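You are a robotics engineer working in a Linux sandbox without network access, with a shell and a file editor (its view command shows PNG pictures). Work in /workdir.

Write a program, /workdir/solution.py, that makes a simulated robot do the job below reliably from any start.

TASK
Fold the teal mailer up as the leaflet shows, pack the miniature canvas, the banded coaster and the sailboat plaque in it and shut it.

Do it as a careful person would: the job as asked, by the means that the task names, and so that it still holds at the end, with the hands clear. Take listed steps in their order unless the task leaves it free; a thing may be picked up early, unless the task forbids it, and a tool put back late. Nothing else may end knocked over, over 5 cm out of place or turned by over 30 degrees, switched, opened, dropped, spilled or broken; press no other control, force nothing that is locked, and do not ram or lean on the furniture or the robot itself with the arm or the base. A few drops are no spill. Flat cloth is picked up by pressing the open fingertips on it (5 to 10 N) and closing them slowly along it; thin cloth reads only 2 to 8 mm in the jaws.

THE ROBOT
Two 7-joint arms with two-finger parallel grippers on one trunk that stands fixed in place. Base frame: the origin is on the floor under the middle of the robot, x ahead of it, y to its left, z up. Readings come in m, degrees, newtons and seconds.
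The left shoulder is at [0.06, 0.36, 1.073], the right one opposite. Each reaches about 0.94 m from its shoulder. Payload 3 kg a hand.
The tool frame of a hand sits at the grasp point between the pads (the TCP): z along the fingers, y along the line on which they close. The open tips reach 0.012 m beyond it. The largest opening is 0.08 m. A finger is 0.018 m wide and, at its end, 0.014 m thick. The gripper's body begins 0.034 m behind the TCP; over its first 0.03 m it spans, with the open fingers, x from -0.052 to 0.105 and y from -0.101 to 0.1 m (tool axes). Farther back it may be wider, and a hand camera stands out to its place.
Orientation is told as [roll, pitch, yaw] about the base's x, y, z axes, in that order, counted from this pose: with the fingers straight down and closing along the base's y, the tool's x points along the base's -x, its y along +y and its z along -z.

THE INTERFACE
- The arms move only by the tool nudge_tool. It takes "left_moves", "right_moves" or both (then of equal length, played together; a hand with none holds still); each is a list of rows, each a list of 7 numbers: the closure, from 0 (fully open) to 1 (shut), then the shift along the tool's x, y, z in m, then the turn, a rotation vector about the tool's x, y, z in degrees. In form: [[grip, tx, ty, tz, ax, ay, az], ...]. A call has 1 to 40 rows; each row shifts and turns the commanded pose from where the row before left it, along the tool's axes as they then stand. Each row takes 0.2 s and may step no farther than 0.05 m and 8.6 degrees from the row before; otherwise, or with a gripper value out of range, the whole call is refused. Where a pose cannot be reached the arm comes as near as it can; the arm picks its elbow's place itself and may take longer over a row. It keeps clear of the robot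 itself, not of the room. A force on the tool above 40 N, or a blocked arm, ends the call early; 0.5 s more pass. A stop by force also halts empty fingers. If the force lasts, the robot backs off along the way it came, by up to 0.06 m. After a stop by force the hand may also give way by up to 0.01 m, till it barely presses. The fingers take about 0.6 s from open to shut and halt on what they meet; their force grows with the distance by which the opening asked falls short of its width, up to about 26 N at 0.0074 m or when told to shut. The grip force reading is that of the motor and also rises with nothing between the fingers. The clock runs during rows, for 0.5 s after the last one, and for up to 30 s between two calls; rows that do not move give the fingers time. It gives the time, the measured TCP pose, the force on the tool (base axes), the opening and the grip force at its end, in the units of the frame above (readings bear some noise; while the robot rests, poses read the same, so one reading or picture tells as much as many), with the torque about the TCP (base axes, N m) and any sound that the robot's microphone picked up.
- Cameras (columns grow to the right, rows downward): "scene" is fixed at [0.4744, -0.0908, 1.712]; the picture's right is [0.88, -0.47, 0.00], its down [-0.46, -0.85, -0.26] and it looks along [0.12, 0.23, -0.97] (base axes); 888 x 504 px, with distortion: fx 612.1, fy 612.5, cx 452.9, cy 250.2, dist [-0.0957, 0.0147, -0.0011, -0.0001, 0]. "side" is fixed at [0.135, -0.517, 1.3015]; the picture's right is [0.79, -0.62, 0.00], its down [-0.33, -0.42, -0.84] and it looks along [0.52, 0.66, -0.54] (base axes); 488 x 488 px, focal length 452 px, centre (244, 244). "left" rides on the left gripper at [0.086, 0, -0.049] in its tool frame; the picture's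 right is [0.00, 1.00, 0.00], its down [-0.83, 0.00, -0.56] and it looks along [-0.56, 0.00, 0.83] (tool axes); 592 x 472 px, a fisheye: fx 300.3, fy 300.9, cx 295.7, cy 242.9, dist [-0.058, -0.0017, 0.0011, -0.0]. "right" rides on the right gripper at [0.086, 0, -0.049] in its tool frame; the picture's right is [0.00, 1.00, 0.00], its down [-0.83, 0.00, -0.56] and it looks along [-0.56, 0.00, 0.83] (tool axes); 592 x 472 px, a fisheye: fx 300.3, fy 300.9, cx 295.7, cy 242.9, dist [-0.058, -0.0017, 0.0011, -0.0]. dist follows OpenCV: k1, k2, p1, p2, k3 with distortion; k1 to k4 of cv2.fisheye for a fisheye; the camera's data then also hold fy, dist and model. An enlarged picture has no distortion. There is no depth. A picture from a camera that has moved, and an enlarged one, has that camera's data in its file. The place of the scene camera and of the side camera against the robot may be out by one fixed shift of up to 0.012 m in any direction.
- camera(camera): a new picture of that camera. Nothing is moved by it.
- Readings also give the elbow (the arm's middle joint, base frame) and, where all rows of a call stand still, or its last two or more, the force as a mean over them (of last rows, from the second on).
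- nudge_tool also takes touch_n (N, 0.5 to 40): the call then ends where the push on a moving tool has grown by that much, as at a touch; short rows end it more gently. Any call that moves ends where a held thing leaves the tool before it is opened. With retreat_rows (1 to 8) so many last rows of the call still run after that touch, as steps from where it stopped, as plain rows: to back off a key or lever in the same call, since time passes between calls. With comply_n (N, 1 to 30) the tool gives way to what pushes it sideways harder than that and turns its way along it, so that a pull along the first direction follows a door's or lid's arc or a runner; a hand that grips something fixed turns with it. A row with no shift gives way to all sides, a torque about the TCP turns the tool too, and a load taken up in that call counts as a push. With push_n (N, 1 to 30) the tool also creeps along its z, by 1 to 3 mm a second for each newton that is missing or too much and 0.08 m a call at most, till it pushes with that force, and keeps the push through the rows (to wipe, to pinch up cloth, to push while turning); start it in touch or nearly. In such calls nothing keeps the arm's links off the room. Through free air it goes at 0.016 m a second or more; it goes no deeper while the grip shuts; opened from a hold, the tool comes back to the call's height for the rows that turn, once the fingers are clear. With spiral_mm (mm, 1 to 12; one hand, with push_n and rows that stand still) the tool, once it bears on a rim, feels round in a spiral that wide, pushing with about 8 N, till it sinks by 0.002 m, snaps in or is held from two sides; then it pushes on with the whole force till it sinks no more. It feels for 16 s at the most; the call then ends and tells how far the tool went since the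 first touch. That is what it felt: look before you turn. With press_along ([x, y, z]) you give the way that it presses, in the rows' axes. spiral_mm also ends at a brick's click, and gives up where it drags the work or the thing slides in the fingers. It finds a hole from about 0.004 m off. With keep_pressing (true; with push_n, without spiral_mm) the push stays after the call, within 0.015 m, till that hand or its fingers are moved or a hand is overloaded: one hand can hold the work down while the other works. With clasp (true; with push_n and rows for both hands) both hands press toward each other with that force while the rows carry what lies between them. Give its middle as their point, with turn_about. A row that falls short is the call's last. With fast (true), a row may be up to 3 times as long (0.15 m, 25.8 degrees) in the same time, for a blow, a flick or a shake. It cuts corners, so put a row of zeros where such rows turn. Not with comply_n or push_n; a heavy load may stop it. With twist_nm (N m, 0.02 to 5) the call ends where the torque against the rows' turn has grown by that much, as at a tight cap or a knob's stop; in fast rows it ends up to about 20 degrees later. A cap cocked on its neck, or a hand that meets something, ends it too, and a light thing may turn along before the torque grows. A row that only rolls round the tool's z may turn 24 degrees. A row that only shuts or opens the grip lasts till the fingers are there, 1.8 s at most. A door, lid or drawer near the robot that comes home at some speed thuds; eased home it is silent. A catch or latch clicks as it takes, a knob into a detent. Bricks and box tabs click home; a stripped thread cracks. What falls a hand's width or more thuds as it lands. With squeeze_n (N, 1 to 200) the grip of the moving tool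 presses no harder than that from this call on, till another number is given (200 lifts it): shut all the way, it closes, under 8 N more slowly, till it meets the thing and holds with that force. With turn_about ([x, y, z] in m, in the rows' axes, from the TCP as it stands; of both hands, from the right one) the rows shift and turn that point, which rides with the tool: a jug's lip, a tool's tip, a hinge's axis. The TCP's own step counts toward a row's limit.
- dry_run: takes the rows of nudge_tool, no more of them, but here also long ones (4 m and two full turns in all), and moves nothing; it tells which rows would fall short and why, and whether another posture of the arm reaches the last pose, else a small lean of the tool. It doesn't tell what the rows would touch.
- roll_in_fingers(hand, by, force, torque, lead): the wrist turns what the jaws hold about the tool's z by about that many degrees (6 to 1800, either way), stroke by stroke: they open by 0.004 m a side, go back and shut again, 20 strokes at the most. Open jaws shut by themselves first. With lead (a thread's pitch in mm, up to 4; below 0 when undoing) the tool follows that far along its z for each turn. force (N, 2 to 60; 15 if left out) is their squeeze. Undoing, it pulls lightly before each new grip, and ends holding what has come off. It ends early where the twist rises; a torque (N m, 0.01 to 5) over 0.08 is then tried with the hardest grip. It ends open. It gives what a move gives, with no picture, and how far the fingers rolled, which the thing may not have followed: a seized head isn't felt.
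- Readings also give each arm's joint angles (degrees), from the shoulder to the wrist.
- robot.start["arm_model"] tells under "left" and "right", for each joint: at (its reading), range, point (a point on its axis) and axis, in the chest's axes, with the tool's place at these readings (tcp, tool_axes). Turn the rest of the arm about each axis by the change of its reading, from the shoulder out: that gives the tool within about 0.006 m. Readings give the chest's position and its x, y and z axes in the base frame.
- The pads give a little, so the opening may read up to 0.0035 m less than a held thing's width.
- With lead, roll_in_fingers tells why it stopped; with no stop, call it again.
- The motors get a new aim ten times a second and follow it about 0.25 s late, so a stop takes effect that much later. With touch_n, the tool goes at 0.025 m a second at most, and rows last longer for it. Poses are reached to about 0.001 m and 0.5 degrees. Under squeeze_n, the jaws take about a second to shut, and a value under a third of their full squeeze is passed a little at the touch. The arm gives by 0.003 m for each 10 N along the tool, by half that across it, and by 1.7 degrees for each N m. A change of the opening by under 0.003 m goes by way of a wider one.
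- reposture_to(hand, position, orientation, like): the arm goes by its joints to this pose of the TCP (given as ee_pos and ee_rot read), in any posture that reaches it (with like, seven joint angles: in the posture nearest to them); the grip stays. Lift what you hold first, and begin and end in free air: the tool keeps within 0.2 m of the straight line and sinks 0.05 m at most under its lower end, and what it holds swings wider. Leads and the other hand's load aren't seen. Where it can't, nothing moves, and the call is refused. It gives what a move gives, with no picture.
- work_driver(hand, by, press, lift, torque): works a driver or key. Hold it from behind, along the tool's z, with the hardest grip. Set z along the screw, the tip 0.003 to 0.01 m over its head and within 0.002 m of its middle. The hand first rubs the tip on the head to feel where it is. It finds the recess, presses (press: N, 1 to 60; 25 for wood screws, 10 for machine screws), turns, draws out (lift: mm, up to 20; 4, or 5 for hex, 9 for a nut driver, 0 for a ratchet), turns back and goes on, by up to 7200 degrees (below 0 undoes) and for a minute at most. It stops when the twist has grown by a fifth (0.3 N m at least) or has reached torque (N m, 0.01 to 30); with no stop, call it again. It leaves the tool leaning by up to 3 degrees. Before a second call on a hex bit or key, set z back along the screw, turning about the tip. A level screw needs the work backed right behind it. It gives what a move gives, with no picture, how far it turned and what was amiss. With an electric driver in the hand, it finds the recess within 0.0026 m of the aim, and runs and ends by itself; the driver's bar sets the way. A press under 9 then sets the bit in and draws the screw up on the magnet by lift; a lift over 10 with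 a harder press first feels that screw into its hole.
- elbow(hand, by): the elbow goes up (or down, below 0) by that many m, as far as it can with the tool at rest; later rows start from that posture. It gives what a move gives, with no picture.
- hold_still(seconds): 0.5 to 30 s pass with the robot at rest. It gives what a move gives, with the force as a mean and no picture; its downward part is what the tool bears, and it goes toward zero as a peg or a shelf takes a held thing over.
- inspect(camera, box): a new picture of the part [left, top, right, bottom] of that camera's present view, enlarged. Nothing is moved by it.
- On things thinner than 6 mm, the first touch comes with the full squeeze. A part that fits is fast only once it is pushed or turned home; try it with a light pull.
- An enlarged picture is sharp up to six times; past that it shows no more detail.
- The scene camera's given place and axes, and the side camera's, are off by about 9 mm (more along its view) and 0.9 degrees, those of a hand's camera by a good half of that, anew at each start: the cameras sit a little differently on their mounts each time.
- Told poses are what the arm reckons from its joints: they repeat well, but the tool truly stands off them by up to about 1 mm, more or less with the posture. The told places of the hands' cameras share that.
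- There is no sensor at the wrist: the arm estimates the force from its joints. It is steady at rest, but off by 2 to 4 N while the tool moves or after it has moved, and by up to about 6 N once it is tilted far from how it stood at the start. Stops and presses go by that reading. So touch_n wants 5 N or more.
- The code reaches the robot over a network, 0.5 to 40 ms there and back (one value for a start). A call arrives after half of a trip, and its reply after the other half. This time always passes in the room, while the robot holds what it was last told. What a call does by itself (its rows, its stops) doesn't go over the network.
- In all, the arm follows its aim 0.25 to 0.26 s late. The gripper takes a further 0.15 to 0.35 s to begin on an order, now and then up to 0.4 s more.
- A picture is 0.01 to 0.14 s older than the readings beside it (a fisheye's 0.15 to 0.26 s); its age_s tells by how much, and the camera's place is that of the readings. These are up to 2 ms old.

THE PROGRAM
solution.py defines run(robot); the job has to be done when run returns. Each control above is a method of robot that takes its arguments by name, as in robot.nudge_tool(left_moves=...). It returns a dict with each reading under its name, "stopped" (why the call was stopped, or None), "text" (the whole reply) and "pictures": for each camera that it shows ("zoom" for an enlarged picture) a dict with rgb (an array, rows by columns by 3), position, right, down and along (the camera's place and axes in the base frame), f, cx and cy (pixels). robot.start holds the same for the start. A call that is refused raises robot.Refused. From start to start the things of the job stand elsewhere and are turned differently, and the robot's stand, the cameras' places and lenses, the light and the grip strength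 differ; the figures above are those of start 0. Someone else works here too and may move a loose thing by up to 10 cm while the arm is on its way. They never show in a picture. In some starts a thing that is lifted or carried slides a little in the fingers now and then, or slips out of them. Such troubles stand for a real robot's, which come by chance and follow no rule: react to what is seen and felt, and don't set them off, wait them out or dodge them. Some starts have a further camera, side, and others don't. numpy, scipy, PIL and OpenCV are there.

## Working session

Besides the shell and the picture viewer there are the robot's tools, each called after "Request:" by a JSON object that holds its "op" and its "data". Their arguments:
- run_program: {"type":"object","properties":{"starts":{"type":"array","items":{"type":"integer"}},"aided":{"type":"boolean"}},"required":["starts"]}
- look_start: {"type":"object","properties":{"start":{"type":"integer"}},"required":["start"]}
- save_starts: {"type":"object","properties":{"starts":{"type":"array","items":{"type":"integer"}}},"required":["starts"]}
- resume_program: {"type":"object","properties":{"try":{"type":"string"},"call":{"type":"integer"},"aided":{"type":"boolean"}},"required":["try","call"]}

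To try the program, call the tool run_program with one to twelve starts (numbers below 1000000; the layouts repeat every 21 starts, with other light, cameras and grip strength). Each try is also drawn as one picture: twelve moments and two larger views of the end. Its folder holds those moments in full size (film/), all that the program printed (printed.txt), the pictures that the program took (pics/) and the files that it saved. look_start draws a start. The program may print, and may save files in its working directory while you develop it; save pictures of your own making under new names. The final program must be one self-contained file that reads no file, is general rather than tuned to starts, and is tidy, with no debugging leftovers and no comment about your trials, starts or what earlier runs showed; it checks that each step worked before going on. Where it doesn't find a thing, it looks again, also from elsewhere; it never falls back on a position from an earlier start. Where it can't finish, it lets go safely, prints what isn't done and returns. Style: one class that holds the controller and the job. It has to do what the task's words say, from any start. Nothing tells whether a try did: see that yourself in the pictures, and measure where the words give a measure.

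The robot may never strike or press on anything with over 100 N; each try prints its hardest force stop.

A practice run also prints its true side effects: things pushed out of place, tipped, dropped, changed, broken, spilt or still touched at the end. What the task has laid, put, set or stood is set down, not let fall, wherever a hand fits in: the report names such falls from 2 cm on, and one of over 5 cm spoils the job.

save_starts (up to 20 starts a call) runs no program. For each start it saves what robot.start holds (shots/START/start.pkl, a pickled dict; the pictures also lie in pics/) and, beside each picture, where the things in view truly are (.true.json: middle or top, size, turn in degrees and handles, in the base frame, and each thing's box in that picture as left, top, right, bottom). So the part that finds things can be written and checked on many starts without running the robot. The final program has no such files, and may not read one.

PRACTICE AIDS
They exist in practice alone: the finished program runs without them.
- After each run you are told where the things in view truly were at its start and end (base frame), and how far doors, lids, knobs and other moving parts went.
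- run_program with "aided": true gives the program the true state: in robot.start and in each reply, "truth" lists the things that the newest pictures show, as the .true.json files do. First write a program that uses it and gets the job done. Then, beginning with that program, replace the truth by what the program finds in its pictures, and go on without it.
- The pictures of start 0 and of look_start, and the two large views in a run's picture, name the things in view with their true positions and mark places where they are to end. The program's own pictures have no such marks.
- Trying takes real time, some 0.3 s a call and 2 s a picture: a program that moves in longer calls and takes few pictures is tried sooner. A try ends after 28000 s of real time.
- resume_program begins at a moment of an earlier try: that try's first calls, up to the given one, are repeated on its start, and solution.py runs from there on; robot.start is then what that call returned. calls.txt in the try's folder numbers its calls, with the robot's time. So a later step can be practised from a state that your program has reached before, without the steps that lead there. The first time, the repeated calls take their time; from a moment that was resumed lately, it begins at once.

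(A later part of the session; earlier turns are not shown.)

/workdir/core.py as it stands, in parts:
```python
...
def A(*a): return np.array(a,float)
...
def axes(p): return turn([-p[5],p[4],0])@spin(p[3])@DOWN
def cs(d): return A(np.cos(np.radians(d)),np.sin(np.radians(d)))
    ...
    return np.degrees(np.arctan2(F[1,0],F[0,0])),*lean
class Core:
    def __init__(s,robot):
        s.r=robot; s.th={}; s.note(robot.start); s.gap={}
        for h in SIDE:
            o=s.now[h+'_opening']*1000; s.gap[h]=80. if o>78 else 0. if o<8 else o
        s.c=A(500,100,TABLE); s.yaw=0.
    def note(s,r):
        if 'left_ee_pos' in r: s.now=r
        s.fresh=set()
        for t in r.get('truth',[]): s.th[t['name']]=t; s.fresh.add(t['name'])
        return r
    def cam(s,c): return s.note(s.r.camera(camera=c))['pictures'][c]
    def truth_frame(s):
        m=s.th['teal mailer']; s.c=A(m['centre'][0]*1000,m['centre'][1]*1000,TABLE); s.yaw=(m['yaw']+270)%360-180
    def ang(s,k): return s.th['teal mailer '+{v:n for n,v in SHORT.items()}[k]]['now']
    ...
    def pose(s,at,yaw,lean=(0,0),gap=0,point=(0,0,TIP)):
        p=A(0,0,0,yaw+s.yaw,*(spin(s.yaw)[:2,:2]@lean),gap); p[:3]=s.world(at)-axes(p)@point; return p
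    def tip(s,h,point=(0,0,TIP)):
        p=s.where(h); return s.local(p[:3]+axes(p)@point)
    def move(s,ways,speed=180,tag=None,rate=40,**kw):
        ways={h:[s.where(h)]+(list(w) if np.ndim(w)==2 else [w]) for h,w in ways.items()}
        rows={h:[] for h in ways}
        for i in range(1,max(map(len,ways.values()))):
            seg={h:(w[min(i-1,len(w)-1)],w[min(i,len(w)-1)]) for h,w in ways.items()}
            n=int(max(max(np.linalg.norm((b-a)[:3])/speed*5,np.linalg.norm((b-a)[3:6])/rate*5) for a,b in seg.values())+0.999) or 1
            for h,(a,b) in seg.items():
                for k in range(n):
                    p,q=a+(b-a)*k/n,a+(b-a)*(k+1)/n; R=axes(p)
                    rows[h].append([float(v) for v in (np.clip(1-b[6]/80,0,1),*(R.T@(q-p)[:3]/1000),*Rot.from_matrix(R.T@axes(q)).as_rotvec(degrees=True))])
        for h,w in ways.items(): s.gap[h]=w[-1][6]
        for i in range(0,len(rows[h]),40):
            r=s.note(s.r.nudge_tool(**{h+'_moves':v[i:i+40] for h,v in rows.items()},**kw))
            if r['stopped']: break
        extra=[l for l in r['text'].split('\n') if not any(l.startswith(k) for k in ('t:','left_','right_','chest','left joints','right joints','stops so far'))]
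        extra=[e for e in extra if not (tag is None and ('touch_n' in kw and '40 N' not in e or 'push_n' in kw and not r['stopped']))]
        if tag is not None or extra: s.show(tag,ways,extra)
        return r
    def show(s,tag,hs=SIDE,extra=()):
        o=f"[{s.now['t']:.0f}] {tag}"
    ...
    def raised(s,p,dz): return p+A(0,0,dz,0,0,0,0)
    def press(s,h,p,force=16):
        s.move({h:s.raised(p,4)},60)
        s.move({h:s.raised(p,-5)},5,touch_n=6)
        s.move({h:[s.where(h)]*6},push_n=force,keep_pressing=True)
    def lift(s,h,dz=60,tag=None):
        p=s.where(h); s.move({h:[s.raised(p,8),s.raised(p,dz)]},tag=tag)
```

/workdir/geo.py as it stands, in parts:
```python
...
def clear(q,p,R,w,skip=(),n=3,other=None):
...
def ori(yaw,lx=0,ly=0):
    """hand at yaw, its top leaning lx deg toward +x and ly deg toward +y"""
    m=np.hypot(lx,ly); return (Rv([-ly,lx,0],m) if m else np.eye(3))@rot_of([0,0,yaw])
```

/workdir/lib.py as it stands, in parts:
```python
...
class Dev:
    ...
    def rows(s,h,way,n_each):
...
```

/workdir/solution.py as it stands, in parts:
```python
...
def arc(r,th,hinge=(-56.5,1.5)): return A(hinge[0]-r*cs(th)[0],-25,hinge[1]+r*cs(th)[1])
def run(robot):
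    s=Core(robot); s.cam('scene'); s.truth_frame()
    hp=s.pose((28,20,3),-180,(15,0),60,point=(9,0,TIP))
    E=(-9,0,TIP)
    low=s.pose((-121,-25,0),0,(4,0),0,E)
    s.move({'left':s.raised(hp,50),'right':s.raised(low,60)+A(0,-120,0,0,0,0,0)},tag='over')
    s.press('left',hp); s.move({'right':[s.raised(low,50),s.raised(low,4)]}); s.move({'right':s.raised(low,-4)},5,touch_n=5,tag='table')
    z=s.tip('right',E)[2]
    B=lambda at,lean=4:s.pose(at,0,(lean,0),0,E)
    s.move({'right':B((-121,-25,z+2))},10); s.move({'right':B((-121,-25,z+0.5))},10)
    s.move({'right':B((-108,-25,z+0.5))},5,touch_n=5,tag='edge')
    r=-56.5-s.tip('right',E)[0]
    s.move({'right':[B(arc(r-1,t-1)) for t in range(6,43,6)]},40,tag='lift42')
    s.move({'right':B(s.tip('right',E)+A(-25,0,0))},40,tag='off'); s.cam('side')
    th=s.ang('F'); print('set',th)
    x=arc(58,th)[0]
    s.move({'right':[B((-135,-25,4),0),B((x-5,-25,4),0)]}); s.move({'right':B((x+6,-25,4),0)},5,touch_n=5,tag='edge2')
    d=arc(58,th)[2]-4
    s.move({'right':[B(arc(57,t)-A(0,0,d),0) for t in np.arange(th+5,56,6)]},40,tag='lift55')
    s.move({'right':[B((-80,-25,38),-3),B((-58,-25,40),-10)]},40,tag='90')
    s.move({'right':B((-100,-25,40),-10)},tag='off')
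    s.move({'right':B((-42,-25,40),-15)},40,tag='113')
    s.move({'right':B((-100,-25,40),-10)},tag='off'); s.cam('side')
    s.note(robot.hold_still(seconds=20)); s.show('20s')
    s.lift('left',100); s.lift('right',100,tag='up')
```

Request:
{"op": "run_program", "data": {"starts": [8], "aided": true}}

```text
start 8: the program ran to its end; ended at 84 s after 26 calls; force stops 0; side effects: none; picture: runs/017_start8/film.png
truly, at the start (base frame, m): teal mailer middle [0.504, 0.18, 0.741], turned -89.0 degrees; miniature canvas middle [0.714, -0.089, 0.748], turned -118.0 degrees; teal mailer inside top [0.508, 0.181, 0.743], turned -89.0 degrees; banded coaster middle [0.514, -0.156, 0.748], turned 57.0 degrees; sailboat plaque middle [0.439, -0.141, 0.749], turned -77.0 degrees; teal mailer left back ear middle [0.586, 0.297, 0.741], turned to 0.0 degrees (shut 90.0, open 0.0); teal mailer left lid wing middle [0.672, 0.286, 0.741], turned to 0.0 degrees (shut 90.0, open 0.0); teal mailer back wall middle [0.589, 0.182, 0.741], turned to -0.0 degrees (shut 90.0, open 0.0); teal mailer left outer wall middle [0.502, 0.303, 0.741], turned to -0.0 degrees (shut 90.0, open 0.0); teal mailer lid middle [0.673, 0.183, 0.741], turned to -0.0 degrees (shut 90.0, open 0.0); teal mailer left wall top middle [0.501, 0.335, 0.741], turned to 0.0 degrees (shut 90.0, open 0.0); teal mailer left inner wall middle [0.501, 0.367, 0.741], turned to 0.0 degrees (shut 90.0, open 0.0); holed disc middle [0.635, 0.459, 0.75], turned -90.0 degrees; teal mailer tuck flap middle [0.753, 0.184, 0.741], turned to -0.0 degrees (shut 90.0, open 0.0); teal mailer right inner wall middle [0.507, -0.006, 0.741], turned to 0.0 degrees (shut 90.0, open 0.0); teal mailer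 left front ear middle [0.418, 0.294, 0.741], turned to -0.0 degrees (shut 90.0, open 0.0)
truly, at the end (base frame, m): teal mailer middle [0.504, 0.18, 0.742], turned -89.0 degrees; miniature canvas middle [0.714, -0.089, 0.748], turned -118.0 degrees; teal mailer inside top [0.508, 0.18, 0.743], turned -89.0 degrees; banded coaster middle [0.514, -0.156, 0.748], turned 57.0 degrees; sailboat plaque middle [0.439, -0.141, 0.749], turned -77.0 degrees; teal mailer back wall middle [0.589, 0.182, 0.742], turned to 0.0 degrees (shut 90.0, open 0.0); teal mailer left outer wall middle [0.502, 0.303, 0.742], turned to 0.0 degrees (shut 90.0, open 0.0); teal mailer front wall middle [0.418, 0.179, 0.742], turned to 0.0 degrees (shut 90.0, open 0.0); teal mailer left back ear middle [0.586, 0.296, 0.742], turned to 0.0 degrees (shut 90.0, open 0.0); teal mailer left wall top middle [0.501, 0.335, 0.742], turned to -0.0 degrees (shut 90.0, open 0.0); teal mailer right front ear middle [0.421, 0.064, 0.742], turned to 0.0 degrees (shut 90.0, open 0.0); teal mailer left front ear middle [0.418, 0.294, 0.742], turned to 0.0 degrees (shut 90.0, open 0.0); teal mailer right outer wall middle [0.506, 0.058, 0.742], turned to 0.0 degrees (shut 90.0, open 0.0); teal mailer right back ear middle [0.59, 0.067, 0.742], turned to 0.0 degrees (shut 90.0, open 0.0); teal mailer lid middle [0.673, 0.183, 0.742], turned to -0.0 degrees (shut 90.0, open 0.0); teal mailer left inner wall middle [0.501, 0.367, 0.742], turned to -0.0 degrees (shut 90.0, open 0.0)
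truly, parts that move: teal mailer left back ear turns from 90 (shut) to 0 (open) degrees: 0 at the start, 0 to 0 on the way, 0 at the end; teal mailer left lid wing turns from 90 (shut) to 0 (open) degrees: 0 at the start, 0 to 0 on the way, 0 at the end; teal mailer back wall turns from 90 (shut) to 0 (open) degrees: -0 at the start, -0 to -0 on the way, 0 at the end; teal mailer left outer wall turns from 90 (shut) to 0 (open) degrees: -0 at the start, -0 to -0 on the way, 0 at the end; teal mailer lid turns from 90 (shut) to 0 (open) degrees: -0 at the start, -0 to -0 on the way, -0 at the end; teal mailer left wall top turns from 90 (shut) to 0 (open) degrees: 0 at the start, 0 to 0 on the way, -0 at the end; teal mailer left inner wall turns from 90 (shut) to 0 (open) degrees: 0 at the start, 0 to 0 on the way, -0 at the end; teal mailer tuck flap turns from 90 (shut) to 0 (open) degrees: -0 at the start, -0 to -0 on the way, -0 at the end
[5] over |L [19.4 19.8 55.4] F[ 0.4 -0.1 1.4] op60.1 |R [-132. -144.9 61.1] F[ 0.8 -2.2 1.9] op0.0 | M[0, 0, 1] 0/0
[12] None |R [-131.4 -70.9 54.8] F[-0.4 -1.9 3.1] op0.0 err[ -0.6 -45.9 50.2 -0.1 0.1 0.1] | M[0, 0, 1] 0/0 right hand out of reach, approached as far as the arm can: row 3 (row 3: the arm would meet the other arm; short by 0.016 m and 0.0 degrees)
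[28] table |R [-131.1 -70. 53. ] F[ 0.9 -1.1 -0.1] op0.0 err[ -0.3 -45.1 56.4 -0.1 0.1 -0. ] | M[0, 0, 1] 0/0
[49] edge |R [-131.1 -70. 53. ] F[0. 1.1 0.2] op0.0 err[-13.3 -45.3 -0.5 -0.1 0.1 -0. ] | M[0, 0, 1] 0/0
[49] lift42 |R [-131.1 -70. 53. ] F[0.4 1. 1.1] op0.0 err[-16. -45.3 8.5 -0.1 0.1 -0. ] | M[0, 0, 1] 0/0 right hand out of reach, approached as far as the arm can: row 1 (row 1: the arm would meet the other arm; short by 0.008 m and 0.0 degrees)
[51] off |R [-156.3 -70.3 53.5] F[0.6 0.2 1.4] op0.0 | M[0, 0, 1] 0/0
set 0.0
[52] None |R [-136.7 -24.7 3.9] F[ 0.2 -1. 1.4] op0.0 err[-8.2 0.1 -0.1 0.3 -0. -0. ] | M[0, 0, 1] 0/0 right hand out of reach, approached as far as the arm can: row 3 (row 3: the arm would meet the other arm; short by 0.009 m and 0.0 degrees)
[56] edge2 |R [-136.2 -25. 4.3] F[0.8 0.3 1.3] op0.0 err[-18.7 -0.4 0.3 0.3 -0. -0. ] | M[0, 0, 1] 0/0
[57] lift55 |R [-136.2 -25. 4.3] F[0.5 0.2 1.2] op0.0 err[-36.3 -0.7 -45.2 0.3 -0. -0. ] | M[0, 0, 1] 0/0 right hand out of reach, approached as far as the arm can: row 1 (row 1: the arm would meet the other arm; short by 0.007 m and 0.0 degrees)
[58] 90 |R [-136.2 -25. 4.3] F[0.5 0.9 1. ] op0.0 err[-67.1 -1.2 -33.9 0.3 10. 0.2] | M[0, 0, 1] 0/0 right hand out of reach, approached as far as the arm can: row 1 (row 1: the arm would meet the other arm; short by 0.007 m and 0.0 degrees)
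[59] off |R [-108.1 -25.1 38.5] F[-1.7 0.6 -1.1] op0.0 | M[0, 0, 1] 0/0
[60] 113 |R [-102.8 -25.2 37.8] F[-0.2 -0.9 0.5] op0.0 err[-51.1 -1.1 0.4 -0.3 4.6 0. ] | M[0, 0, 1] 0/0 right hand out of reach, approached as far as the arm can: row 2 (row 2: the arm would meet the other arm; short by 0.007 m and 1.0 degrees)
[60] off |R [-108.4 -24.5 39.4] F[1.2 0.2 0.2] op0.0 | M[0, 0, 1] 0/0
[81] 20s |L [19.9 19.7 5.1] F[-1.3 1.6 17.1] op60.1 |R [-108.3 -24.6 39.3] F[2.2 1.2 0.5] op0.0 | M[0, 0, 1] 0/0
[84] up |R [-107.9 -24.2 139.4] F[ 0.1 0.5 -0.6] op0.0 | M[0, 0, 2] 0/0
```

```bash
cd /workdir; ls runs/017_start8/film runs/017_start8/pics; python - <<'E'
from PIL import Image
import glob
f=sorted(glob.glob('runs/017_start8/film/*'))
ims=[Image.open(x).convert('RGB') for x in f]; print([i.size for i in ims][:3])
p=sorted(glob.glob('runs/017_start8/pics/*side.png'))
a=ims[8]; b=Image.open(p[-1]).convert('RGB')
W=Image.new('RGB',(a.width+b.width,max(a.height,b.height))); W.paste(a,(0,0)); W.paste(b,(a.width,0)); W.save('v/a.png')
E
```

```text
runs/017_start8/film:
00_0s.png
01_0s.png
02_5s.png
03_10s.png
04_20s.png
05_28s.png
06_38s.png
07_46s.png
08_52s.png
09_57s.png
10_81s.png
11_84s.png

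runs/017_start8/pics:
000_left.json
000_left.png
000_right.json
000_right.png
000_scene.json
000_scene.png
000_side.json
000_side.png
001_scene.json
001_scene.png
022_side.json
022_side.png
032_side.json
032_side.png
[(640, 400), (640, 400), (640, 400)]
```

View /workdir/v/a.png

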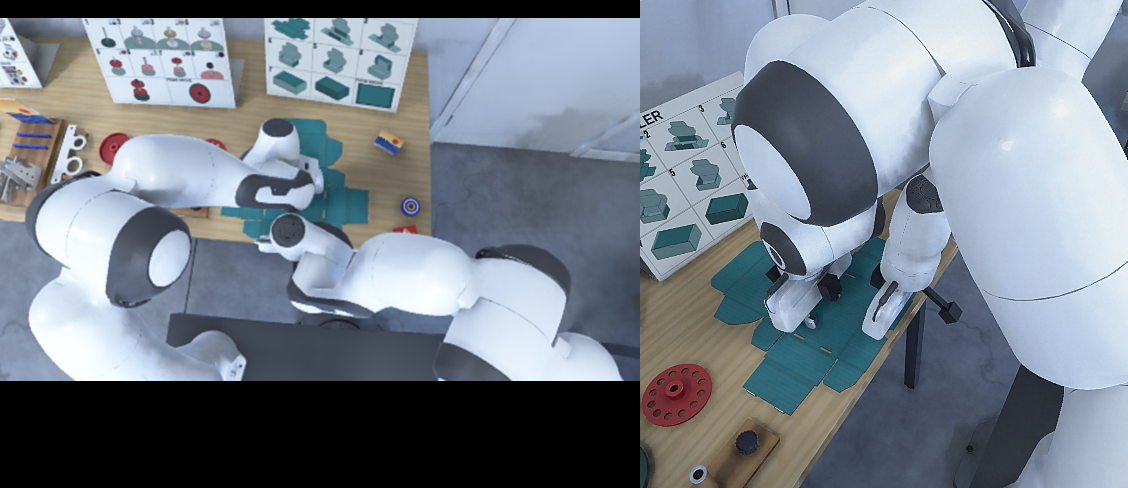

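```bash
cd /workdir
python - <<'E'
s=open('core.py').read()
s=s.replace("        if tag is not None or extra: s.show(tag,ways,extra)\n","        if tag is not None or extra: s.show(tag,ways,extra)\n        if s.strict and ('out of reach' in r['text'] or 'limit at 40' in r['text']): raise Stop()\n")
s=s.replace("class Core:\n","class Stop(Exception): pass\ndef guarded(f):\n    def run(robot):\n        s=Core(robot)\n        try: f(s)\n        except Stop: print('STOPPED'); s.cam('side')\n    return run\nclass Core:\n    strict=True\n")
open('core.py','w').write(s)
s=open('solution.py').read()
s=s.replace("def run(robot):\n    s=Core(robot); ","@guarded\ndef run(s):\n    ").replace("s.note(robot.","s.note(s.r.")
s=s.replace("hp=s.pose((28,20,3),-180,(15,0),60,point=(9,0,TIP))","hp=s.pose((55,0,3),90,(0,30),78,point=(-9,0,TIP))")
s=s.replace("B((-80,-25,38),-3),B((-58,-25,40),-10)","B((-80,-25,38),-3),B((-60,-25,40),-10)").replace("s.move({'right':B((-42,-25,40),-15)},40,tag='113')","s.move({'right':B((-53,-25,40),-15)},40,tag='97')")
s=s.replace("E=(-9,0,TIP)","E=(-9,0,TIP)")
open('solution.py','w').write(s)
E
cat > view.py <<'E'
"""view.py RUN item...: f3 = film frame 3, p12 = picture number 12 (p-1 = last); writes v/a.png"""
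import sys,glob
from PIL import Image
d=sorted(glob.glob(f'runs/*{sys.argv[1]}*'))[-1] if sys.argv[1]!='-' else sorted(glob.glob('runs/*'))[-1]
F=sorted(glob.glob(d+'/film/*')); P=[p for p in sorted(glob.glob(d+'/pics/*.png')) if '/000_' not in p]
ims=[Image.open((F if a[0]=='f' else P)[int(a[1:])]).convert('RGB') for a in sys.argv[2:]]
ims=[i.resize((i.width*440//i.height,440)) for i in ims]; rows=[[]]
for i in ims:
    if sum(j.width for j in rows[-1])+i.width>1800: rows.append([])
    rows[-1].append(i)
W=Image.new('RGB',(max(sum(j.width for j in r) for r in rows),440*len(rows)))
for k,r in enumerate(rows):
    x=0
    for i in r: W.paste(i,(x,440*k)); x+=i.width
W.save('v/a.png'); print(d,len(P))
E
python -c "
from core import *
s=Core.__new__(Core); s.c=A(0,0,0); s.yaw=0
p=s.pose((0,0,0),90,(0,30)); print(axes(p)@A(-9,0,TIP),axes(p)@A(9,0,TIP)); p=s.pose((0,0,0),0,(4,0)); print(axes(p)@A(-9,0,TIP))"
```

```text
[  0.    1.6 -15.2] [ -0.  -14.   -6.2]
[  8.1   0.  -13. ]
```

Request:
{"op": "run_program", "data": {"starts": [8], "aided": true}}

```text
start 8: the program ran to its end; ended at 54 s after 24 calls; force stops 0; side effects: none; picture: runs/018_start8/film.png
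truly, at the start (base frame, m): teal mailer middle [0.504, 0.18, 0.741], turned -89.0 degrees; miniature canvas middle [0.714, -0.089, 0.748], turned -118.0 degrees; teal mailer inside top [0.508, 0.181, 0.743], turned -89.0 degrees; banded coaster middle [0.514, -0.156, 0.748], turned 57.0 degrees; sailboat plaque middle [0.439, -0.141, 0.749], turned -77.0 degrees; teal mailer left back ear middle [0.586, 0.297, 0.741], turned to 0.0 degrees (shut 90.0, open 0.0); teal mailer left lid wing middle [0.672, 0.286, 0.741], turned to 0.0 degrees (shut 90.0, open 0.0); teal mailer back wall middle [0.589, 0.182, 0.741], turned to -0.0 degrees (shut 90.0, open 0.0); teal mailer left outer wall middle [0.502, 0.303, 0.741], turned to -0.0 degrees (shut 90.0, open 0.0); teal mailer lid middle [0.673, 0.183, 0.741], turned to -0.0 degrees (shut 90.0, open 0.0); teal mailer left wall top middle [0.501, 0.335, 0.741], turned to 0.0 degrees (shut 90.0, open 0.0); teal mailer left inner wall middle [0.501, 0.367, 0.741], turned to 0.0 degrees (shut 90.0, open 0.0); holed disc middle [0.635, 0.459, 0.75], turned -90.0 degrees; teal mailer tuck flap middle [0.753, 0.184, 0.741], turned to -0.0 degrees (shut 90.0, open 0.0); teal mailer right inner wall middle [0.507, -0.006, 0.741], turned to 0.0 degrees (shut 90.0, open 0.0); teal mailer left front ear middle [0.418, 0.294, 0.741], turned to -0.0 degrees (shut 90.0, open 0.0)
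truly, at the end (base frame, m): teal mailer middle [0.505, 0.179, 0.742], turned -89.0 degrees; miniature canvas middle [0.714, -0.089, 0.748], turned -118.0 degrees; teal mailer inside top [0.509, 0.179, 0.743], turned -89.0 degrees; banded coaster middle [0.514, -0.156, 0.748], turned 57.0 degrees; sailboat plaque middle [0.439, -0.141, 0.749], turned -77.0 degrees; teal mailer back wall middle [0.59, 0.18, 0.742], turned to -0.0 degrees (shut 90.0, open 0.0); teal mailer front wall middle [0.419, 0.178, 0.742], turned to 0.4 degrees (shut 90.0, open 0.0); teal mailer right back ear middle [0.59, 0.065, 0.742], turned to 0.0 degrees (shut 90.0, open 0.0); teal mailer lid middle [0.674, 0.181, 0.742], turned to 0.0 degrees (shut 90.0, open 0.0); teal mailer left back ear middle [0.587, 0.295, 0.742], turned to 0.1 degrees (shut 90.0, open 0.0); teal mailer right outer wall middle [0.506, 0.056, 0.742], turned to 0.0 degrees (shut 90.0, open 0.0); teal mailer left outer wall middle [0.503, 0.301, 0.742], turned to 0.0 degrees (shut 90.0, open 0.0); teal mailer right front ear middle [0.422, 0.063, 0.742], turned to 0.0 degrees (shut 90.0, open 0.0); teal mailer right lid wing middle [0.676, 0.078, 0.742], turned to 0.0 degrees (shut 90.0, open 0.0); teal mailer left lid wing middle [0.673, 0.284, 0.742], turned to 0.1 degrees (shut 90.0, open 0.0); teal mailer right wall top middle [0.507, 0.024, 0.742], turned to -0.0 degrees (shut 90.0, open 0.0)
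truly, parts that move: teal mailer left back ear turns from 90 (shut) to 0 (open) degrees: 0 at the start, 0 to 0.1 on the way, 0.1 at the end; teal mailer left lid wing turns from 90 (shut) to 0 (open) degrees: 0 at the start, 0 to 0.1 on the way, 0.1 at the end; teal mailer back wall turns from 90 (shut) to 0 (open) degrees: -0 at the start, -0 to -0 on the way, -0 at the end; teal mailer left outer wall turns from 90 (shut) to 0 (open) degrees: -0 at the start, -0 to -0 on the way, 0 at the end; teal mailer lid turns from 90 (shut) to 0 (open) degrees: -0 at the start, -0 to -0 on the way, 0 at the end; teal mailer left wall top turns from 90 (shut) to 0 (open) degrees: 0 at the start, 0 to 0 on the way, 0 at the end; teal mailer left inner wall turns from 90 (shut) to 0 (open) degrees: 0 at the start, 0 to 0 on the way, 0 at the end; teal mailer tuck flap turns from 90 (shut) to 0 (open) degrees: -0 at the start, -0 to -0 on the way, -0 at the end
[3] over |L [55.5 -8.7 58.1] F[-0.5 -0.9 0.5] op80.0 |R [-132.1 -144.3 60.9] F[ 1.2 -0. 1.6] op0.0 | M[0, 0, 1] 0/0
[12] table |R [-130.5 -25.3 0.5] F[0. 0.1 3.9] op0.0 err[-0.5 -0.4 3.9 -0. 0. -0.1] | M[0, -1, 1] 0/0 stopped in row 6 (right hand): the force on the tool changed by as much as was asked; the commanded pose now lies on the row's line, as far along as t
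[16] edge |R [-123.3 -24.7 0.7] F[-0.3 0.2 1.1] op0.0 err[-6.3 0.1 -0.3 -0. 0. -0.1] | M[1, -1, 1] 0/0 stopped in row 10 (right hand): the force on the tool changed by as much as was asked; the commanded pose now lies on the row's line, as far along as 
[18] lift42 |R [-108.6 -24.9 40.2] F[ 1.1 -0.1 -0.7] op0.0 | M[1, -1, 1] 0/0
[19] off |R [-133.5 -25.3 39.4] F[1.5 0.4 1. ] op0.0 | M[1, -1, 1] 0/0
set 0.4
[23] edge2 |R [-117.1 -24.8 3.9] F[-1.7 0.3 1.4] op0.0 | M[1, -1, 1] 0/0
[25] lift55 |R [-99.7 -24.6 50.1] F[-1.3 0. -0.4] op0.0 | M[1, -1, 1] 0/0
[27] 90 |R [-68.7 -25.6 38.5] F[-1.2 -0.2 -0.4] op0.0 | M[1, -1, 1] 0/0
[28] off |R [-108.2 -25.6 38.9] F[ 1.8 -1.8 -2.1] op0.0 | M[1, -1, 1] 0/0
[30] 97 |R [-62.7 -24.5 36.4] F[-1.5 -0.4 1. ] op0.0 | M[1, -1, 1] 0/0
[30] off |R [-108.9 -24.9 38.6] F[ 0.2 -0.4 0.9] op0.0 | M[1, -1, 1] 0/0
[51] 20s |L [56.8 -9.5 7.4] F[-0.3 3.1 15.7] op80.0 |R [-108.8 -24.7 38.5] F[0.8 0.6 1.6] op0.0 | M[1, -1, 1] 0/0
[54] up |R [-109. -24.7 138.6] F[ 1.1 -0.4 -1.6] op0.0 | M[1, -1, 2] 0/0
```

```bash
cd /workdir; python - <<'E'
s=open('solution.py').read()
s=s.replace("s.move({'right':[B(arc(r-1,t-1)) for t in range(6,43,6)]},40,tag='lift42')","s.move({'right':[B((-56.5-r+2,-25,z+0.5))]*2+[B(arc(r-2,t-1)) for t in range(6,43,6)]},40,tag='lift42')")
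s=s.replace("    x=arc(58,th)[0]\n","    if th<5: raise Stop()\n    x=arc(58,th)[0]\n")
s=s.replace("[B(arc(57,t)-A(0,0,d),0) for t in np.arange(th+5,56,6)]","[B(arc(57,t)+A(xo,0,-d),0) for t in np.arange(th,56,6)]").replace("    d=arc(58,th)[2]-4\n","    d=arc(58,th)[2]-4; xo=s.tip('right',E)[0]-x+0.7\n")
open('solution.py','w').write(s)
E
```

```text
(no output)
```

Request:
{"op": "resume_program", "data": {"try": "018_start8", "call": 2, "aided": true}}

```text
start 8: the program ran to its end; ended at 20 s after 14 calls; force stops 0; side effects: mailer is still touched; mailer back is still touched; picture: runs/019_start8/film.png
truly, at the start (base frame, m): teal mailer middle [0.504, 0.18, 0.741], turned -89.0 degrees; miniature canvas middle [0.714, -0.089, 0.748], turned -118.0 degrees; teal mailer inside top [0.508, 0.181, 0.743], turned -89.0 degrees; banded coaster middle [0.514, -0.156, 0.748], turned 57.0 degrees; sailboat plaque middle [0.439, -0.141, 0.749], turned -77.0 degrees; teal mailer left back ear middle [0.586, 0.297, 0.741], turned to 0.0 degrees (shut 90.0, open 0.0); teal mailer left lid wing middle [0.672, 0.286, 0.741], turned to 0.0 degrees (shut 90.0, open 0.0); teal mailer back wall middle [0.589, 0.182, 0.741], turned to -0.0 degrees (shut 90.0, open 0.0); teal mailer left outer wall middle [0.502, 0.303, 0.741], turned to -0.0 degrees (shut 90.0, open 0.0); teal mailer lid middle [0.673, 0.183, 0.741], turned to -0.0 degrees (shut 90.0, open 0.0); teal mailer left wall top middle [0.501, 0.335, 0.741], turned to 0.0 degrees (shut 90.0, open 0.0); teal mailer left inner wall middle [0.501, 0.367, 0.741], turned to 0.0 degrees (shut 90.0, open 0.0); holed disc middle [0.635, 0.459, 0.75], turned -90.0 degrees; teal mailer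 tuck flap middle [0.753, 0.184, 0.741], turned to -0.0 degrees (shut 90.0, open 0.0); teal mailer right inner wall middle [0.507, -0.006, 0.741], turned to 0.0 degrees (shut 90.0, open 0.0); teal mailer left front ear middle [0.418, 0.294, 0.741], turned to -0.0 degrees (shut 90.0, open 0.0)
truly, at the end (base frame, m): teal mailer middle [0.504, 0.179, 0.741], turned -89.0 degrees; miniature canvas middle [0.714, -0.089, 0.748], turned -118.0 degrees; teal mailer inside top [0.508, 0.179, 0.743], turned -89.0 degrees; banded coaster middle [0.514, -0.156, 0.748], turned 57.0 degrees; sailboat plaque middle [0.439, -0.141, 0.749], turned -77.0 degrees; teal mailer back wall middle [0.59, 0.181, 0.741], turned to -0.0 degrees (shut 90.0, open 0.0); teal mailer front wall middle [0.419, 0.177, 0.742], turned to 0.0 degrees (shut 90.0, open 0.0); teal mailer lid middle [0.674, 0.182, 0.741], turned to 0.0 degrees (shut 90.0, open 0.0); teal mailer right front ear middle [0.422, 0.063, 0.742], turned to 0.0 degrees (shut 90.0, open 0.0); teal mailer right back ear middle [0.591, 0.066, 0.742], turned to 0.0 degrees (shut 90.0, open 0.0); teal mailer left back ear middle [0.587, 0.295, 0.742], turned to 0.0 degrees (shut 90.0, open 0.0); teal mailer right outer wall middle [0.507, 0.056, 0.741], turned to 0.0 degrees (shut 90.0, open 0.0); teal mailer left outer wall middle [0.502, 0.301, 0.741], turned to 0.0 degrees (shut 90.0, open 0.0); teal mailer right lid wing middle [0.677, 0.079, 0.742], turned to 0.0 degrees (shut 90.0, open 0.0); teal mailer left front ear middle [0.418, 0.292, 0.742], turned to 0.0 degrees (shut 90.0, open 0.0); teal mailer left lid wing middle [0.673, 0.285, 0.742], turned to 0.0 degrees (shut 90.0, open 0.0)
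truly, parts that move: teal mailer left back ear turns from 90 (shut) to 0 (open) degrees: 0 at the start, 0 to 0 on the way, 0 at the end; teal mailer left lid wing turns from 90 (shut) to 0 (open) degrees: 0 at the start, 0 to 0 on the way, 0 at the end; teal mailer back wall turns from 90 (shut) to 0 (open) degrees: -0 at the start, -0 to -0 on the way, -0 at the end; teal mailer left outer wall turns from 90 (shut) to 0 (open) degrees: -0 at the start, -0 to -0 on the way, 0 at the end; teal mailer lid turns from 90 (shut) to 0 (open) degrees: -0 at the start, -0 to -0 on the way, 0 at the end; teal mailer left wall top turns from 90 (shut) to 0 (open) degrees: 0 at the start, 0 to 0 on the way, 0 at the end; teal mailer left inner wall turns from 90 (shut) to 0 (open) degrees: 0 at the start, 0 to 0 on the way, 0 at the end; teal mailer tuck flap turns from 90 (shut) to 0 (open) degrees: -0 at the start, -0 to -0 on the way, -0 at the end
[4] over |L [55.4 -6.7 56.8] F[-0.6 -2.4 -0.6] op80.0 |R [-131.2 -145.9 60.7] F[ 0.7 -0.6 -0.1] op0.0 | M[0, 0, 1] 0/0
[13] table |R [-129.8 -25. 0.5] F[ 0.9 -0.8 0.9] op0.0 err[ 0.2 -0.1 3.9 0.1 0.1 -0.1] | M[0, -1, 1] 0/0 stopped in row 7 (right hand): the force on the tool changed by as much as was asked; the commanded pose now lies on the row's line, as far along as t
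[16] edge |R [-127. -25.4 0.8] F[-0.1 -0.2 0.9] op0.0 err[-10. -0.5 -0.2 -0.5 -0. 0.4] | M[0, -1, 1] 0/0 stopped in row 5 (right hand): the force on the tool changed by as much as was asked; the commanded pose now lies on the row's line, as far along as t
[18] lift42 |R [-110.3 -24.9 41.4] F[ 0.8 0.5 -0.8] op0.0 | M[0, -1, 1] 0/0
[20] off |R [-135. -25.6 41.1] F[0.1 1.6 0.8] op0.0 | M[0, -1, 1] 0/0
set 0.0
STOPPED
```

```bash
cd /workdir
cat > solution.py <<'E'
import sys; sys.path.insert(0,'/workdir')
from core import *
@guarded
def run(s):
    s.cam('scene'); s.truth_frame(); L,R='left','right'
    hp=s.pose((55,-28,3),90,(0,-20),80,point=(9,0,TIP))
    B=lambda x,z,gap,lean=-2.2:s.pose((x,30,z),-90,(lean,0),gap)
    s.move({R:s.raised(hp,50),L:B(-82,60,80)+A(0,60,0,0,0,0,0)},tag='over')
    s.press(R,hp); s.move({L:[B(-82,50,80),B(-82,7,80)]}); s.move({L:B(-82,-2,80)},5,touch_n=5); s.show('table',[L])
    z=s.tip(L)[2]+0.6
    s.move({L:[B(-82,z+1,80),B(-82,z,80)]},10)
    s.move({L:B(-82,z,0)},squeeze_n=6,tag='squeeze'); print(s.now['left_gripper_force'])
    s.move({L:B(-80,z+20,0)},30,tag='20')
    s.move({L:B(-72,z+36,0)},30,tag='36')
    s.move({L:B(-72,z+36,80)},tag='open')
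    if s.ang('F')<5: raise Stop()
    z=max(5,58*cs(s.ang('F'))[1]-13)
    s.move({L:B(-78,z,80)}); s.move({L:B(-78,z,0)},tag='squeeze')
    s.move({L:[B(-72,z+12,0),B(-62,40,0,0)]},30,tag='up')
    s.move({L:[B(-56.5,40,0,0)]*4},30,tag='mid')
    s.move({L:B(-56.5,40,0,0)},squeeze_n=200,tag='pinch'); print(s.now['left_gripper_force'])
    s.lift(R,80); s.move({R:s.pose((60,-200,120),90,(0,-20),80)})
    P=lambda a,gap=0:s.pose((-56.5-38.5*cs(a)[0],30,1.5+38.5*cs(a)[1]),-90,(a-90,0),gap)
    s.move({L:[P(100),P(112)]},30,tag='112',rate=20)
    s.move({L:[P(100),P(92)]},30,tag='92',rate=20)
    s.move({L:P(92,60)},tag='open'); s.cam('side')
    s.note(s.r.hold_still(seconds=15)); s.show('15s')
E
```

```text
(no output)
```

Request:
{"op": "run_program", "data": {"starts": [8], "aided": true}}

```text
start 8: the program ran to its end; ended at 18 s after 13 calls; force stops 0; side effects: mailer is still touched; mailer back is still touched; picture: runs/020_start8/film.png
truly, at the start (base frame, m): teal mailer middle [0.504, 0.18, 0.741], turned -89.0 degrees; miniature canvas middle [0.714, -0.089, 0.748], turned -118.0 degrees; teal mailer inside top [0.508, 0.181, 0.743], turned -89.0 degrees; banded coaster middle [0.514, -0.156, 0.748], turned 57.0 degrees; sailboat plaque middle [0.439, -0.141, 0.749], turned -77.0 degrees; teal mailer left back ear middle [0.586, 0.297, 0.741], turned to 0.0 degrees (shut 90.0, open 0.0); teal mailer left lid wing middle [0.672, 0.286, 0.741], turned to 0.0 degrees (shut 90.0, open 0.0); teal mailer back wall middle [0.589, 0.182, 0.741], turned to -0.0 degrees (shut 90.0, open 0.0); teal mailer left outer wall middle [0.502, 0.303, 0.741], turned to -0.0 degrees (shut 90.0, open 0.0); teal mailer lid middle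 [0.673, 0.183, 0.741], turned to -0.0 degrees (shut 90.0, open 0.0); teal mailer left wall top middle [0.501, 0.335, 0.741], turned to 0.0 degrees (shut 90.0, open 0.0); teal mailer left inner wall middle [0.501, 0.367, 0.741], turned to 0.0 degrees (shut 90.0, open 0.0); holed disc middle [0.635, 0.459, 0.75], turned -90.0 degrees; teal mailer tuck flap middle [0.753, 0.184, 0.741], turned to -0.0 degrees (shut 90.0, open 0.0); teal mailer right inner wall middle [0.507, -0.006, 0.741], turned to 0.0 degrees (shut 90.0, open 0.0); teal mailer left front ear middle [0.418, 0.294, 0.741], turned to -0.0 degrees (shut 90.0, open 0.0)
truly, at the end (base frame, m): teal mailer middle [0.505, 0.183, 0.741], turned -89.0 degrees; miniature canvas middle [0.714, -0.089, 0.748], turned -118.0 degrees; teal mailer inside top [0.509, 0.183, 0.743], turned -89.0 degrees; banded coaster middle [0.514, -0.156, 0.748], turned 57.0 degrees; sailboat plaque middle [0.439, -0.141, 0.749], turned -77.0 degrees; teal mailer back wall middle [0.59, 0.184, 0.741], turned to -0.0 degrees (shut 90.0, open 0.0); teal mailer front wall middle [0.419, 0.181, 0.742], turned to 0.0 degrees (shut 90.0, open 0.0); teal mailer right back ear middle [0.591, 0.069, 0.742], turned to 0.1 degrees (shut 90.0, open 0.0); teal mailer left front ear middle [0.419, 0.296, 0.742], turned to 0.0 degrees (shut 90.0, open 0.0); teal mailer right outer wall middle [0.506, 0.06, 0.742], turned to 0.0 degrees (shut 90.0, open 0.0); teal mailer lid middle [0.674, 0.185, 0.742], turned to 0.0 degrees (shut 90.0, open 0.0); teal mailer left outer wall middle [0.503, 0.305, 0.742], turned to 0.0 degrees (shut 90.0, open 0.0); teal mailer right lid wing middle [0.677, 0.082, 0.742], turned to 0.0 degrees (shut 90.0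, open 0.0); teal mailer right wall top middle [0.507, 0.028, 0.742], turned to -0.0 degrees (shut 90.0, open 0.0); teal mailer left back ear middle [0.587, 0.299, 0.742], turned to 0.0 degrees (shut 90.0, open 0.0); teal mailer right front ear middle [0.422, 0.066, 0.742], turned to 0.0 degrees (shut 90.0, open 0.0)
truly, parts that move: teal mailer left back ear turns from 90 (shut) to 0 (open) degrees: 0 at the start, 0 to 0 on the way, 0 at the end; teal mailer left lid wing turns from 90 (shut) to 0 (open) degrees: 0 at the start, 0 to 0 on the way, 0 at the end; teal mailer back wall turns from 90 (shut) to 0 (open) degrees: -0 at the start, -0 to -0 on the way, -0 at the end; teal mailer left outer wall turns from 90 (shut) to 0 (open) degrees: -0 at the start, -0 to -0 on the way, 0 at the end; teal mailer lid turns from 90 (shut) to 0 (open) degrees: -0 at the start, -0 to -0 on the way, 0 at the end; teal mailer left wall top turns from 90 (shut) to 0 (open) degrees: 0 at the start, 0 to 0 on the way, -0 at the end; teal mailer left inner wall turns from 90 (shut) to 0 (open) degrees: 0 at the start, 0 to 0 on the way, 0 at the end; teal mailer tuck flap turns from 90 (shut) to 0 (open) degrees: -0 at the start, -0 to -0 on the way, -0 at the end
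[3] over |R [ 55.7 -19.2 56.8] F[-0.7 -2.6 1.6] op80.0 |L [-81.3 89.6 59.6] F[ 0.5 -1.9 0.6] op80.0 | M[0, 0, 1] 0/0
[12] table |L [-82.3 29.9 1.9] F[ 0.6 -0.5 2. ] op80.0 | M[1, 2, 1] 0/0
[14] squeeze |L [-82. 29.6 2.8] F[0.4 0.4 0. ] op66.0 | M[1, 2, 1] 0/0
0.0
[15] 20 |L [-80.2 30.5 22.9] F[-0.6 -0.5 -1.3] op47.1 | M[1, 2, 1] 0/0
[16] 36 |L [-71.9 30.2 37.9] F[-1. -0.8 -0.6] op29.1 | M[1, 2, 1] 0/0
[18] open |L [-72.3 29.9 38.4] F[-0.4 0.1 -0.1] op79.7 | M[1, 3, 1] 0/0
STOPPED
```

```bash
cd /workdir; python - <<'E'
s=open('solution.py').read()
s=s.replace("z=s.tip(L)[2]+0.6","z=s.tip(L)[2]+0.2").replace("s.move({L:[B(-82,z+1,80),B(-82,z,80)]},10)","s.move({L:B(-82,z,80)},10)")
s=s.replace("s.move({L:B(-82,z,0)},squeeze_n=6,tag='squeeze');","s.move({L:B(-82,z,0)},squeeze_n=8,tag='squeeze'); s.move({L:[B(-82,z,0)]*3},tag='wait');")
s=s.replace("s.move({L:B(-78,z,0)},tag='squeeze')","s.move({L:B(-78,z,0)},tag='squeeze'); s.move({L:[B(-78,z,0)]*3},tag='wait')")
open('solution.py','w').write(s)
E
```

```text
(no output)
```

Request:
{"op": "run_program", "data": {"starts": [8], "aided": true}}

```text
start 8: the program ran to its end; ended at 15 s after 11 calls; force stops 1, the hardest at 40 N; side effects: mailer is still touched; mailer front is still touched; mailer back is still touched; picture: runs/021_start8/film.png
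truly, at the start (base frame, m): teal mailer middle [0.504, 0.18, 0.741], turned -89.0 degrees; miniature canvas middle [0.714, -0.089, 0.748], turned -118.0 degrees; teal mailer inside top [0.508, 0.181, 0.743], turned -89.0 degrees; banded coaster middle [0.514, -0.156, 0.748], turned 57.0 degrees; sailboat plaque middle [0.439, -0.141, 0.749], turned -77.0 degrees; teal mailer left back ear middle [0.586, 0.297, 0.741], turned to 0.0 degrees (shut 90.0, open 0.0); teal mailer left lid wing middle [0.672, 0.286, 0.741], turned to 0.0 degrees (shut 90.0, open 0.0); teal mailer back wall middle [0.589, 0.182, 0.741], turned to -0.0 degrees (shut 90.0, open 0.0); teal mailer left outer wall middle [0.502, 0.303, 0.741], turned to -0.0 degrees (shut 90.0, open 0.0); teal mailer lid middle [0.673, 0.183, 0.741], turned to -0.0 degrees (shut 90.0, open 0.0); teal mailer left wall top middle [0.501, 0.335, 0.741], turned to 0.0 degrees (shut 90.0, open 0.0); teal mailer left inner wall middle [0.501, 0.367, 0.741], turned to 0.0 degrees (shut 90.0, open 0.0); holed disc middle [0.635, 0.459, 0.75], turned -90.0 degrees; teal mailer tuck flap middle [0.753, 0.184, 0.741], turned to -0.0 degrees (shut 90.0, open 0.0); teal mailer right inner wall middle [0.507, -0.006, 0.741], turned to 0.0 degrees (shut 90.0, open 0.0); teal mailer left front ear middle [0.418, 0.294, 0.741], turned to -0.0 degrees (shut 90.0, open 0.0)
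truly, at the end (base frame, m): teal mailer middle [0.508, 0.183, 0.742], turned -89.0 degrees; miniature canvas middle [0.714, -0.089, 0.748], turned -118.0 degrees; teal mailer inside top [0.512, 0.183, 0.743], turned -89.0 degrees; banded coaster middle [0.514, -0.156, 0.748], turned 57.0 degrees; sailboat plaque middle [0.439, -0.141, 0.749], turned -77.0 degrees; teal mailer front wall middle [0.423, 0.182, 0.742], turned to 0.1 degrees (shut 90.0, open 0.0); teal mailer back wall middle [0.594, 0.183, 0.742], turned to -0.0 degrees (shut 90.0, open 0.0); teal mailer left front ear middle [0.423, 0.297, 0.742], turned to 0.0 degrees (shut 90.0, open 0.0); teal mailer right back ear middle [0.593, 0.069, 0.742], turned to 0.1 degrees (shut 90.0, open 0.0); teal mailer right outer wall middle [0.509, 0.06, 0.742], turned to 0.0 degrees (shut 90.0, open 0.0); teal mailer lid middle [0.678, 0.184, 0.742], turned to 0.0 degrees (shut 90.0, open 0.0); teal mailer left outer wall middle [0.507, 0.305, 0.742], turned to 0.1 degrees (shut 90.0, open 0.0); teal mailer right lid wing middle [0.679, 0.081, 0.742], turned to 0.1 degrees (shut 90.0, open 0.0); teal mailer right wall top middle [0.509, 0.028, 0.742], turned to -0.0 degrees (shut 90.0, open 0.0); teal mailer right front ear middle [0.425, 0.067, 0.742], turned to 0.1 degrees (shut 90.0, open 0.0); teal mailer left back ear middle [0.591, 0.298, 0.742], turned to 0.1 degrees (shut 90.0, open 0.0)
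truly, parts that move: teal mailer left back ear turns from 90 (shut) to 0 (open) degrees: 0 at the start, 0 to 0.1 on the way, 0.1 at the end; teal mailer left lid wing turns from 90 (shut) to 0 (open) degrees: 0 at the start, 0 to 0 on the way, 0 at the end; teal mailer back wall turns from 90 (shut) to 0 (open) degrees: -0 at the start, -0 to -0 on the way, -0 at the end; teal mailer left outer wall turns from 90 (shut) to 0 (open) degrees: -0 at the start, -0 to 0.1 on the way, 0.1 at the end; teal mailer lid turns from 90 (shut) to 0 (open) degrees: -0 at the start, -0 to -0 on the way, 0 at the end; teal mailer left wall top turns from 90 (shut) to 0 (open) degrees: 0 at the start, 0 to 0 on the way, -0 at the end; teal mailer left inner wall turns from 90 (shut) to 0 (open) degrees: 0 at the start, 0 to 0 on the way, 0 at the end; teal mailer tuck flap turns from 90 (shut) to 0 (open) degrees: -0 at the start, -0 to -0 on the way, -0 at the end
[3] over |R [ 55.7 -19.2 56.8] F[-0.7 -2.6 1.6] op80.0 |L [-81.3 89.6 59.6] F[ 0.5 -1.9 0.6] op80.0 | M[0, 0, 1] 0/0
[12] table |L [-82.3 29.9 1.9] F[ 0.6 -0.5 2. ] op80.0 | M[1, 2, 1] 0/0
[14] squeeze |L [-82.3 29.6 2.2] F[0.7 0.3 0.5] op65.7 | M[1, 2, 1] 0/0
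[15] wait |L [-84.1 30.7 2.2] F[-0.4 0.3 1.4] op51.2 err[-2.1 0.6 0.1 -0.3 0. -0.1] | M[4, 3, 2] 0/0 stopped in row 3 (right hand): the force on the tool passed its limit at 40 N (the readings are from after the stop); the commanded pose is now the me
STOPPED
```

```bash
cd /workdir
cat > steps.py <<'E'
from core import *
L,R='left','right'
def front(s):
    hp=s.pose((52,-28,3),90,(0,-20),80,point=(9,0,TIP))
    E=(0,14,TIP)
    B=lambda x,z,lean=4:s.pose((x,32,z),-90,(lean,0),0,E)
    s.move({R:s.raised(hp,50),L:B(-123,60)+A(0,60,0,0,0,0,0)})
    s.press(R,hp,20); s.move({L:[B(-123,50),B(-123,4)]}); s.move({L:B(-123,-4)},5,touch_n=6)
    z=s.tip(L,E)[2]+0.9
    s.move({L:[B(-123,z+1),B(-123,z)]},10)
    for _ in range(4):
        s.move({L:B(-109,z)},5,touch_n=7); s.show('edge',[L]); x=s.tip(L,E)[0]
        if x>-117: break
    r=-56.5-x-2.5
    s.move({L:[B(-56.5-r,z)]*2+[B(-56.5-r*cs(t)[0],z+r*cs(t)[1]) for t in range(6,43,6)]},40,tag='lift42')
    s.move({L:B(-130,z+r*cs(42)[1])},60,tag='off')
    th=s.ang('F')
    if th<5: raise Stop()
    edge=lambda t:A(-56.5,1.5)+58*cs(t)*(-1,1)-1.5*cs(t)[::-1]
    z=max(3,edge(th)[1]-13); d=edge(th)[1]-z
    s.move({L:[B(-130,z,0),B(edge(th)[0]-5,z,0)]}); s.move({L:B(edge(th)[0]+6,z,0)},5,touch_n=6); s.show('edge2',[L])
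    xo=s.tip(L,E)[0]-edge(th)[0]+1.
    s.move({L:[B(edge(t)[0]+xo,edge(t)[1]-d,0) for t in np.arange(th,58,6)]},40,tag='lift55')
    s.move({L:[B(-75,42,0),B(-58,42,0)]},40,tag='90')
    s.move({L:B(-100,42,0)},tag='off')
    P=lambda a,gap=0,r=40:s.pose((-56.5-r*cs(a)[0],32,1.5+r*cs(a)[1]),-90,(a-90,0),gap)
    s.move({L:[B(-100,75,0),P(80,60,75),P(80,60,75),P(80,60)]})
    s.move({L:P(80)},tag='pinch'); print(s.now['left_gripper_force'])
    s.lift(R,80); s.move({R:s.pose((60,-200,120),90,(0,-20),80)})
    s.move({L:[P(90),P(100),P(112)]},30,tag='112',rate=20)
    s.move({L:[P(100),P(92)]},30,tag='92',rate=20)
    s.move({L:P(92,60)},tag='open'); s.cam('side')
    s.note(s.r.hold_still(seconds=10)); s.show('10s')
E
cat > solution.py <<'E'
import sys; sys.path.insert(0,'/workdir')
from steps import *
@guarded
def run(s):
    s.cam('scene'); s.truth_frame(); front(s)
E
python -c "
from core import *
s=Core.__new__(Core); s.c=A(0,0,0); s.yaw=0
print(axes(s.pose((0,0,0),-90))@A(0,14,0))"
```

```text
[14.  0.  0.]
```

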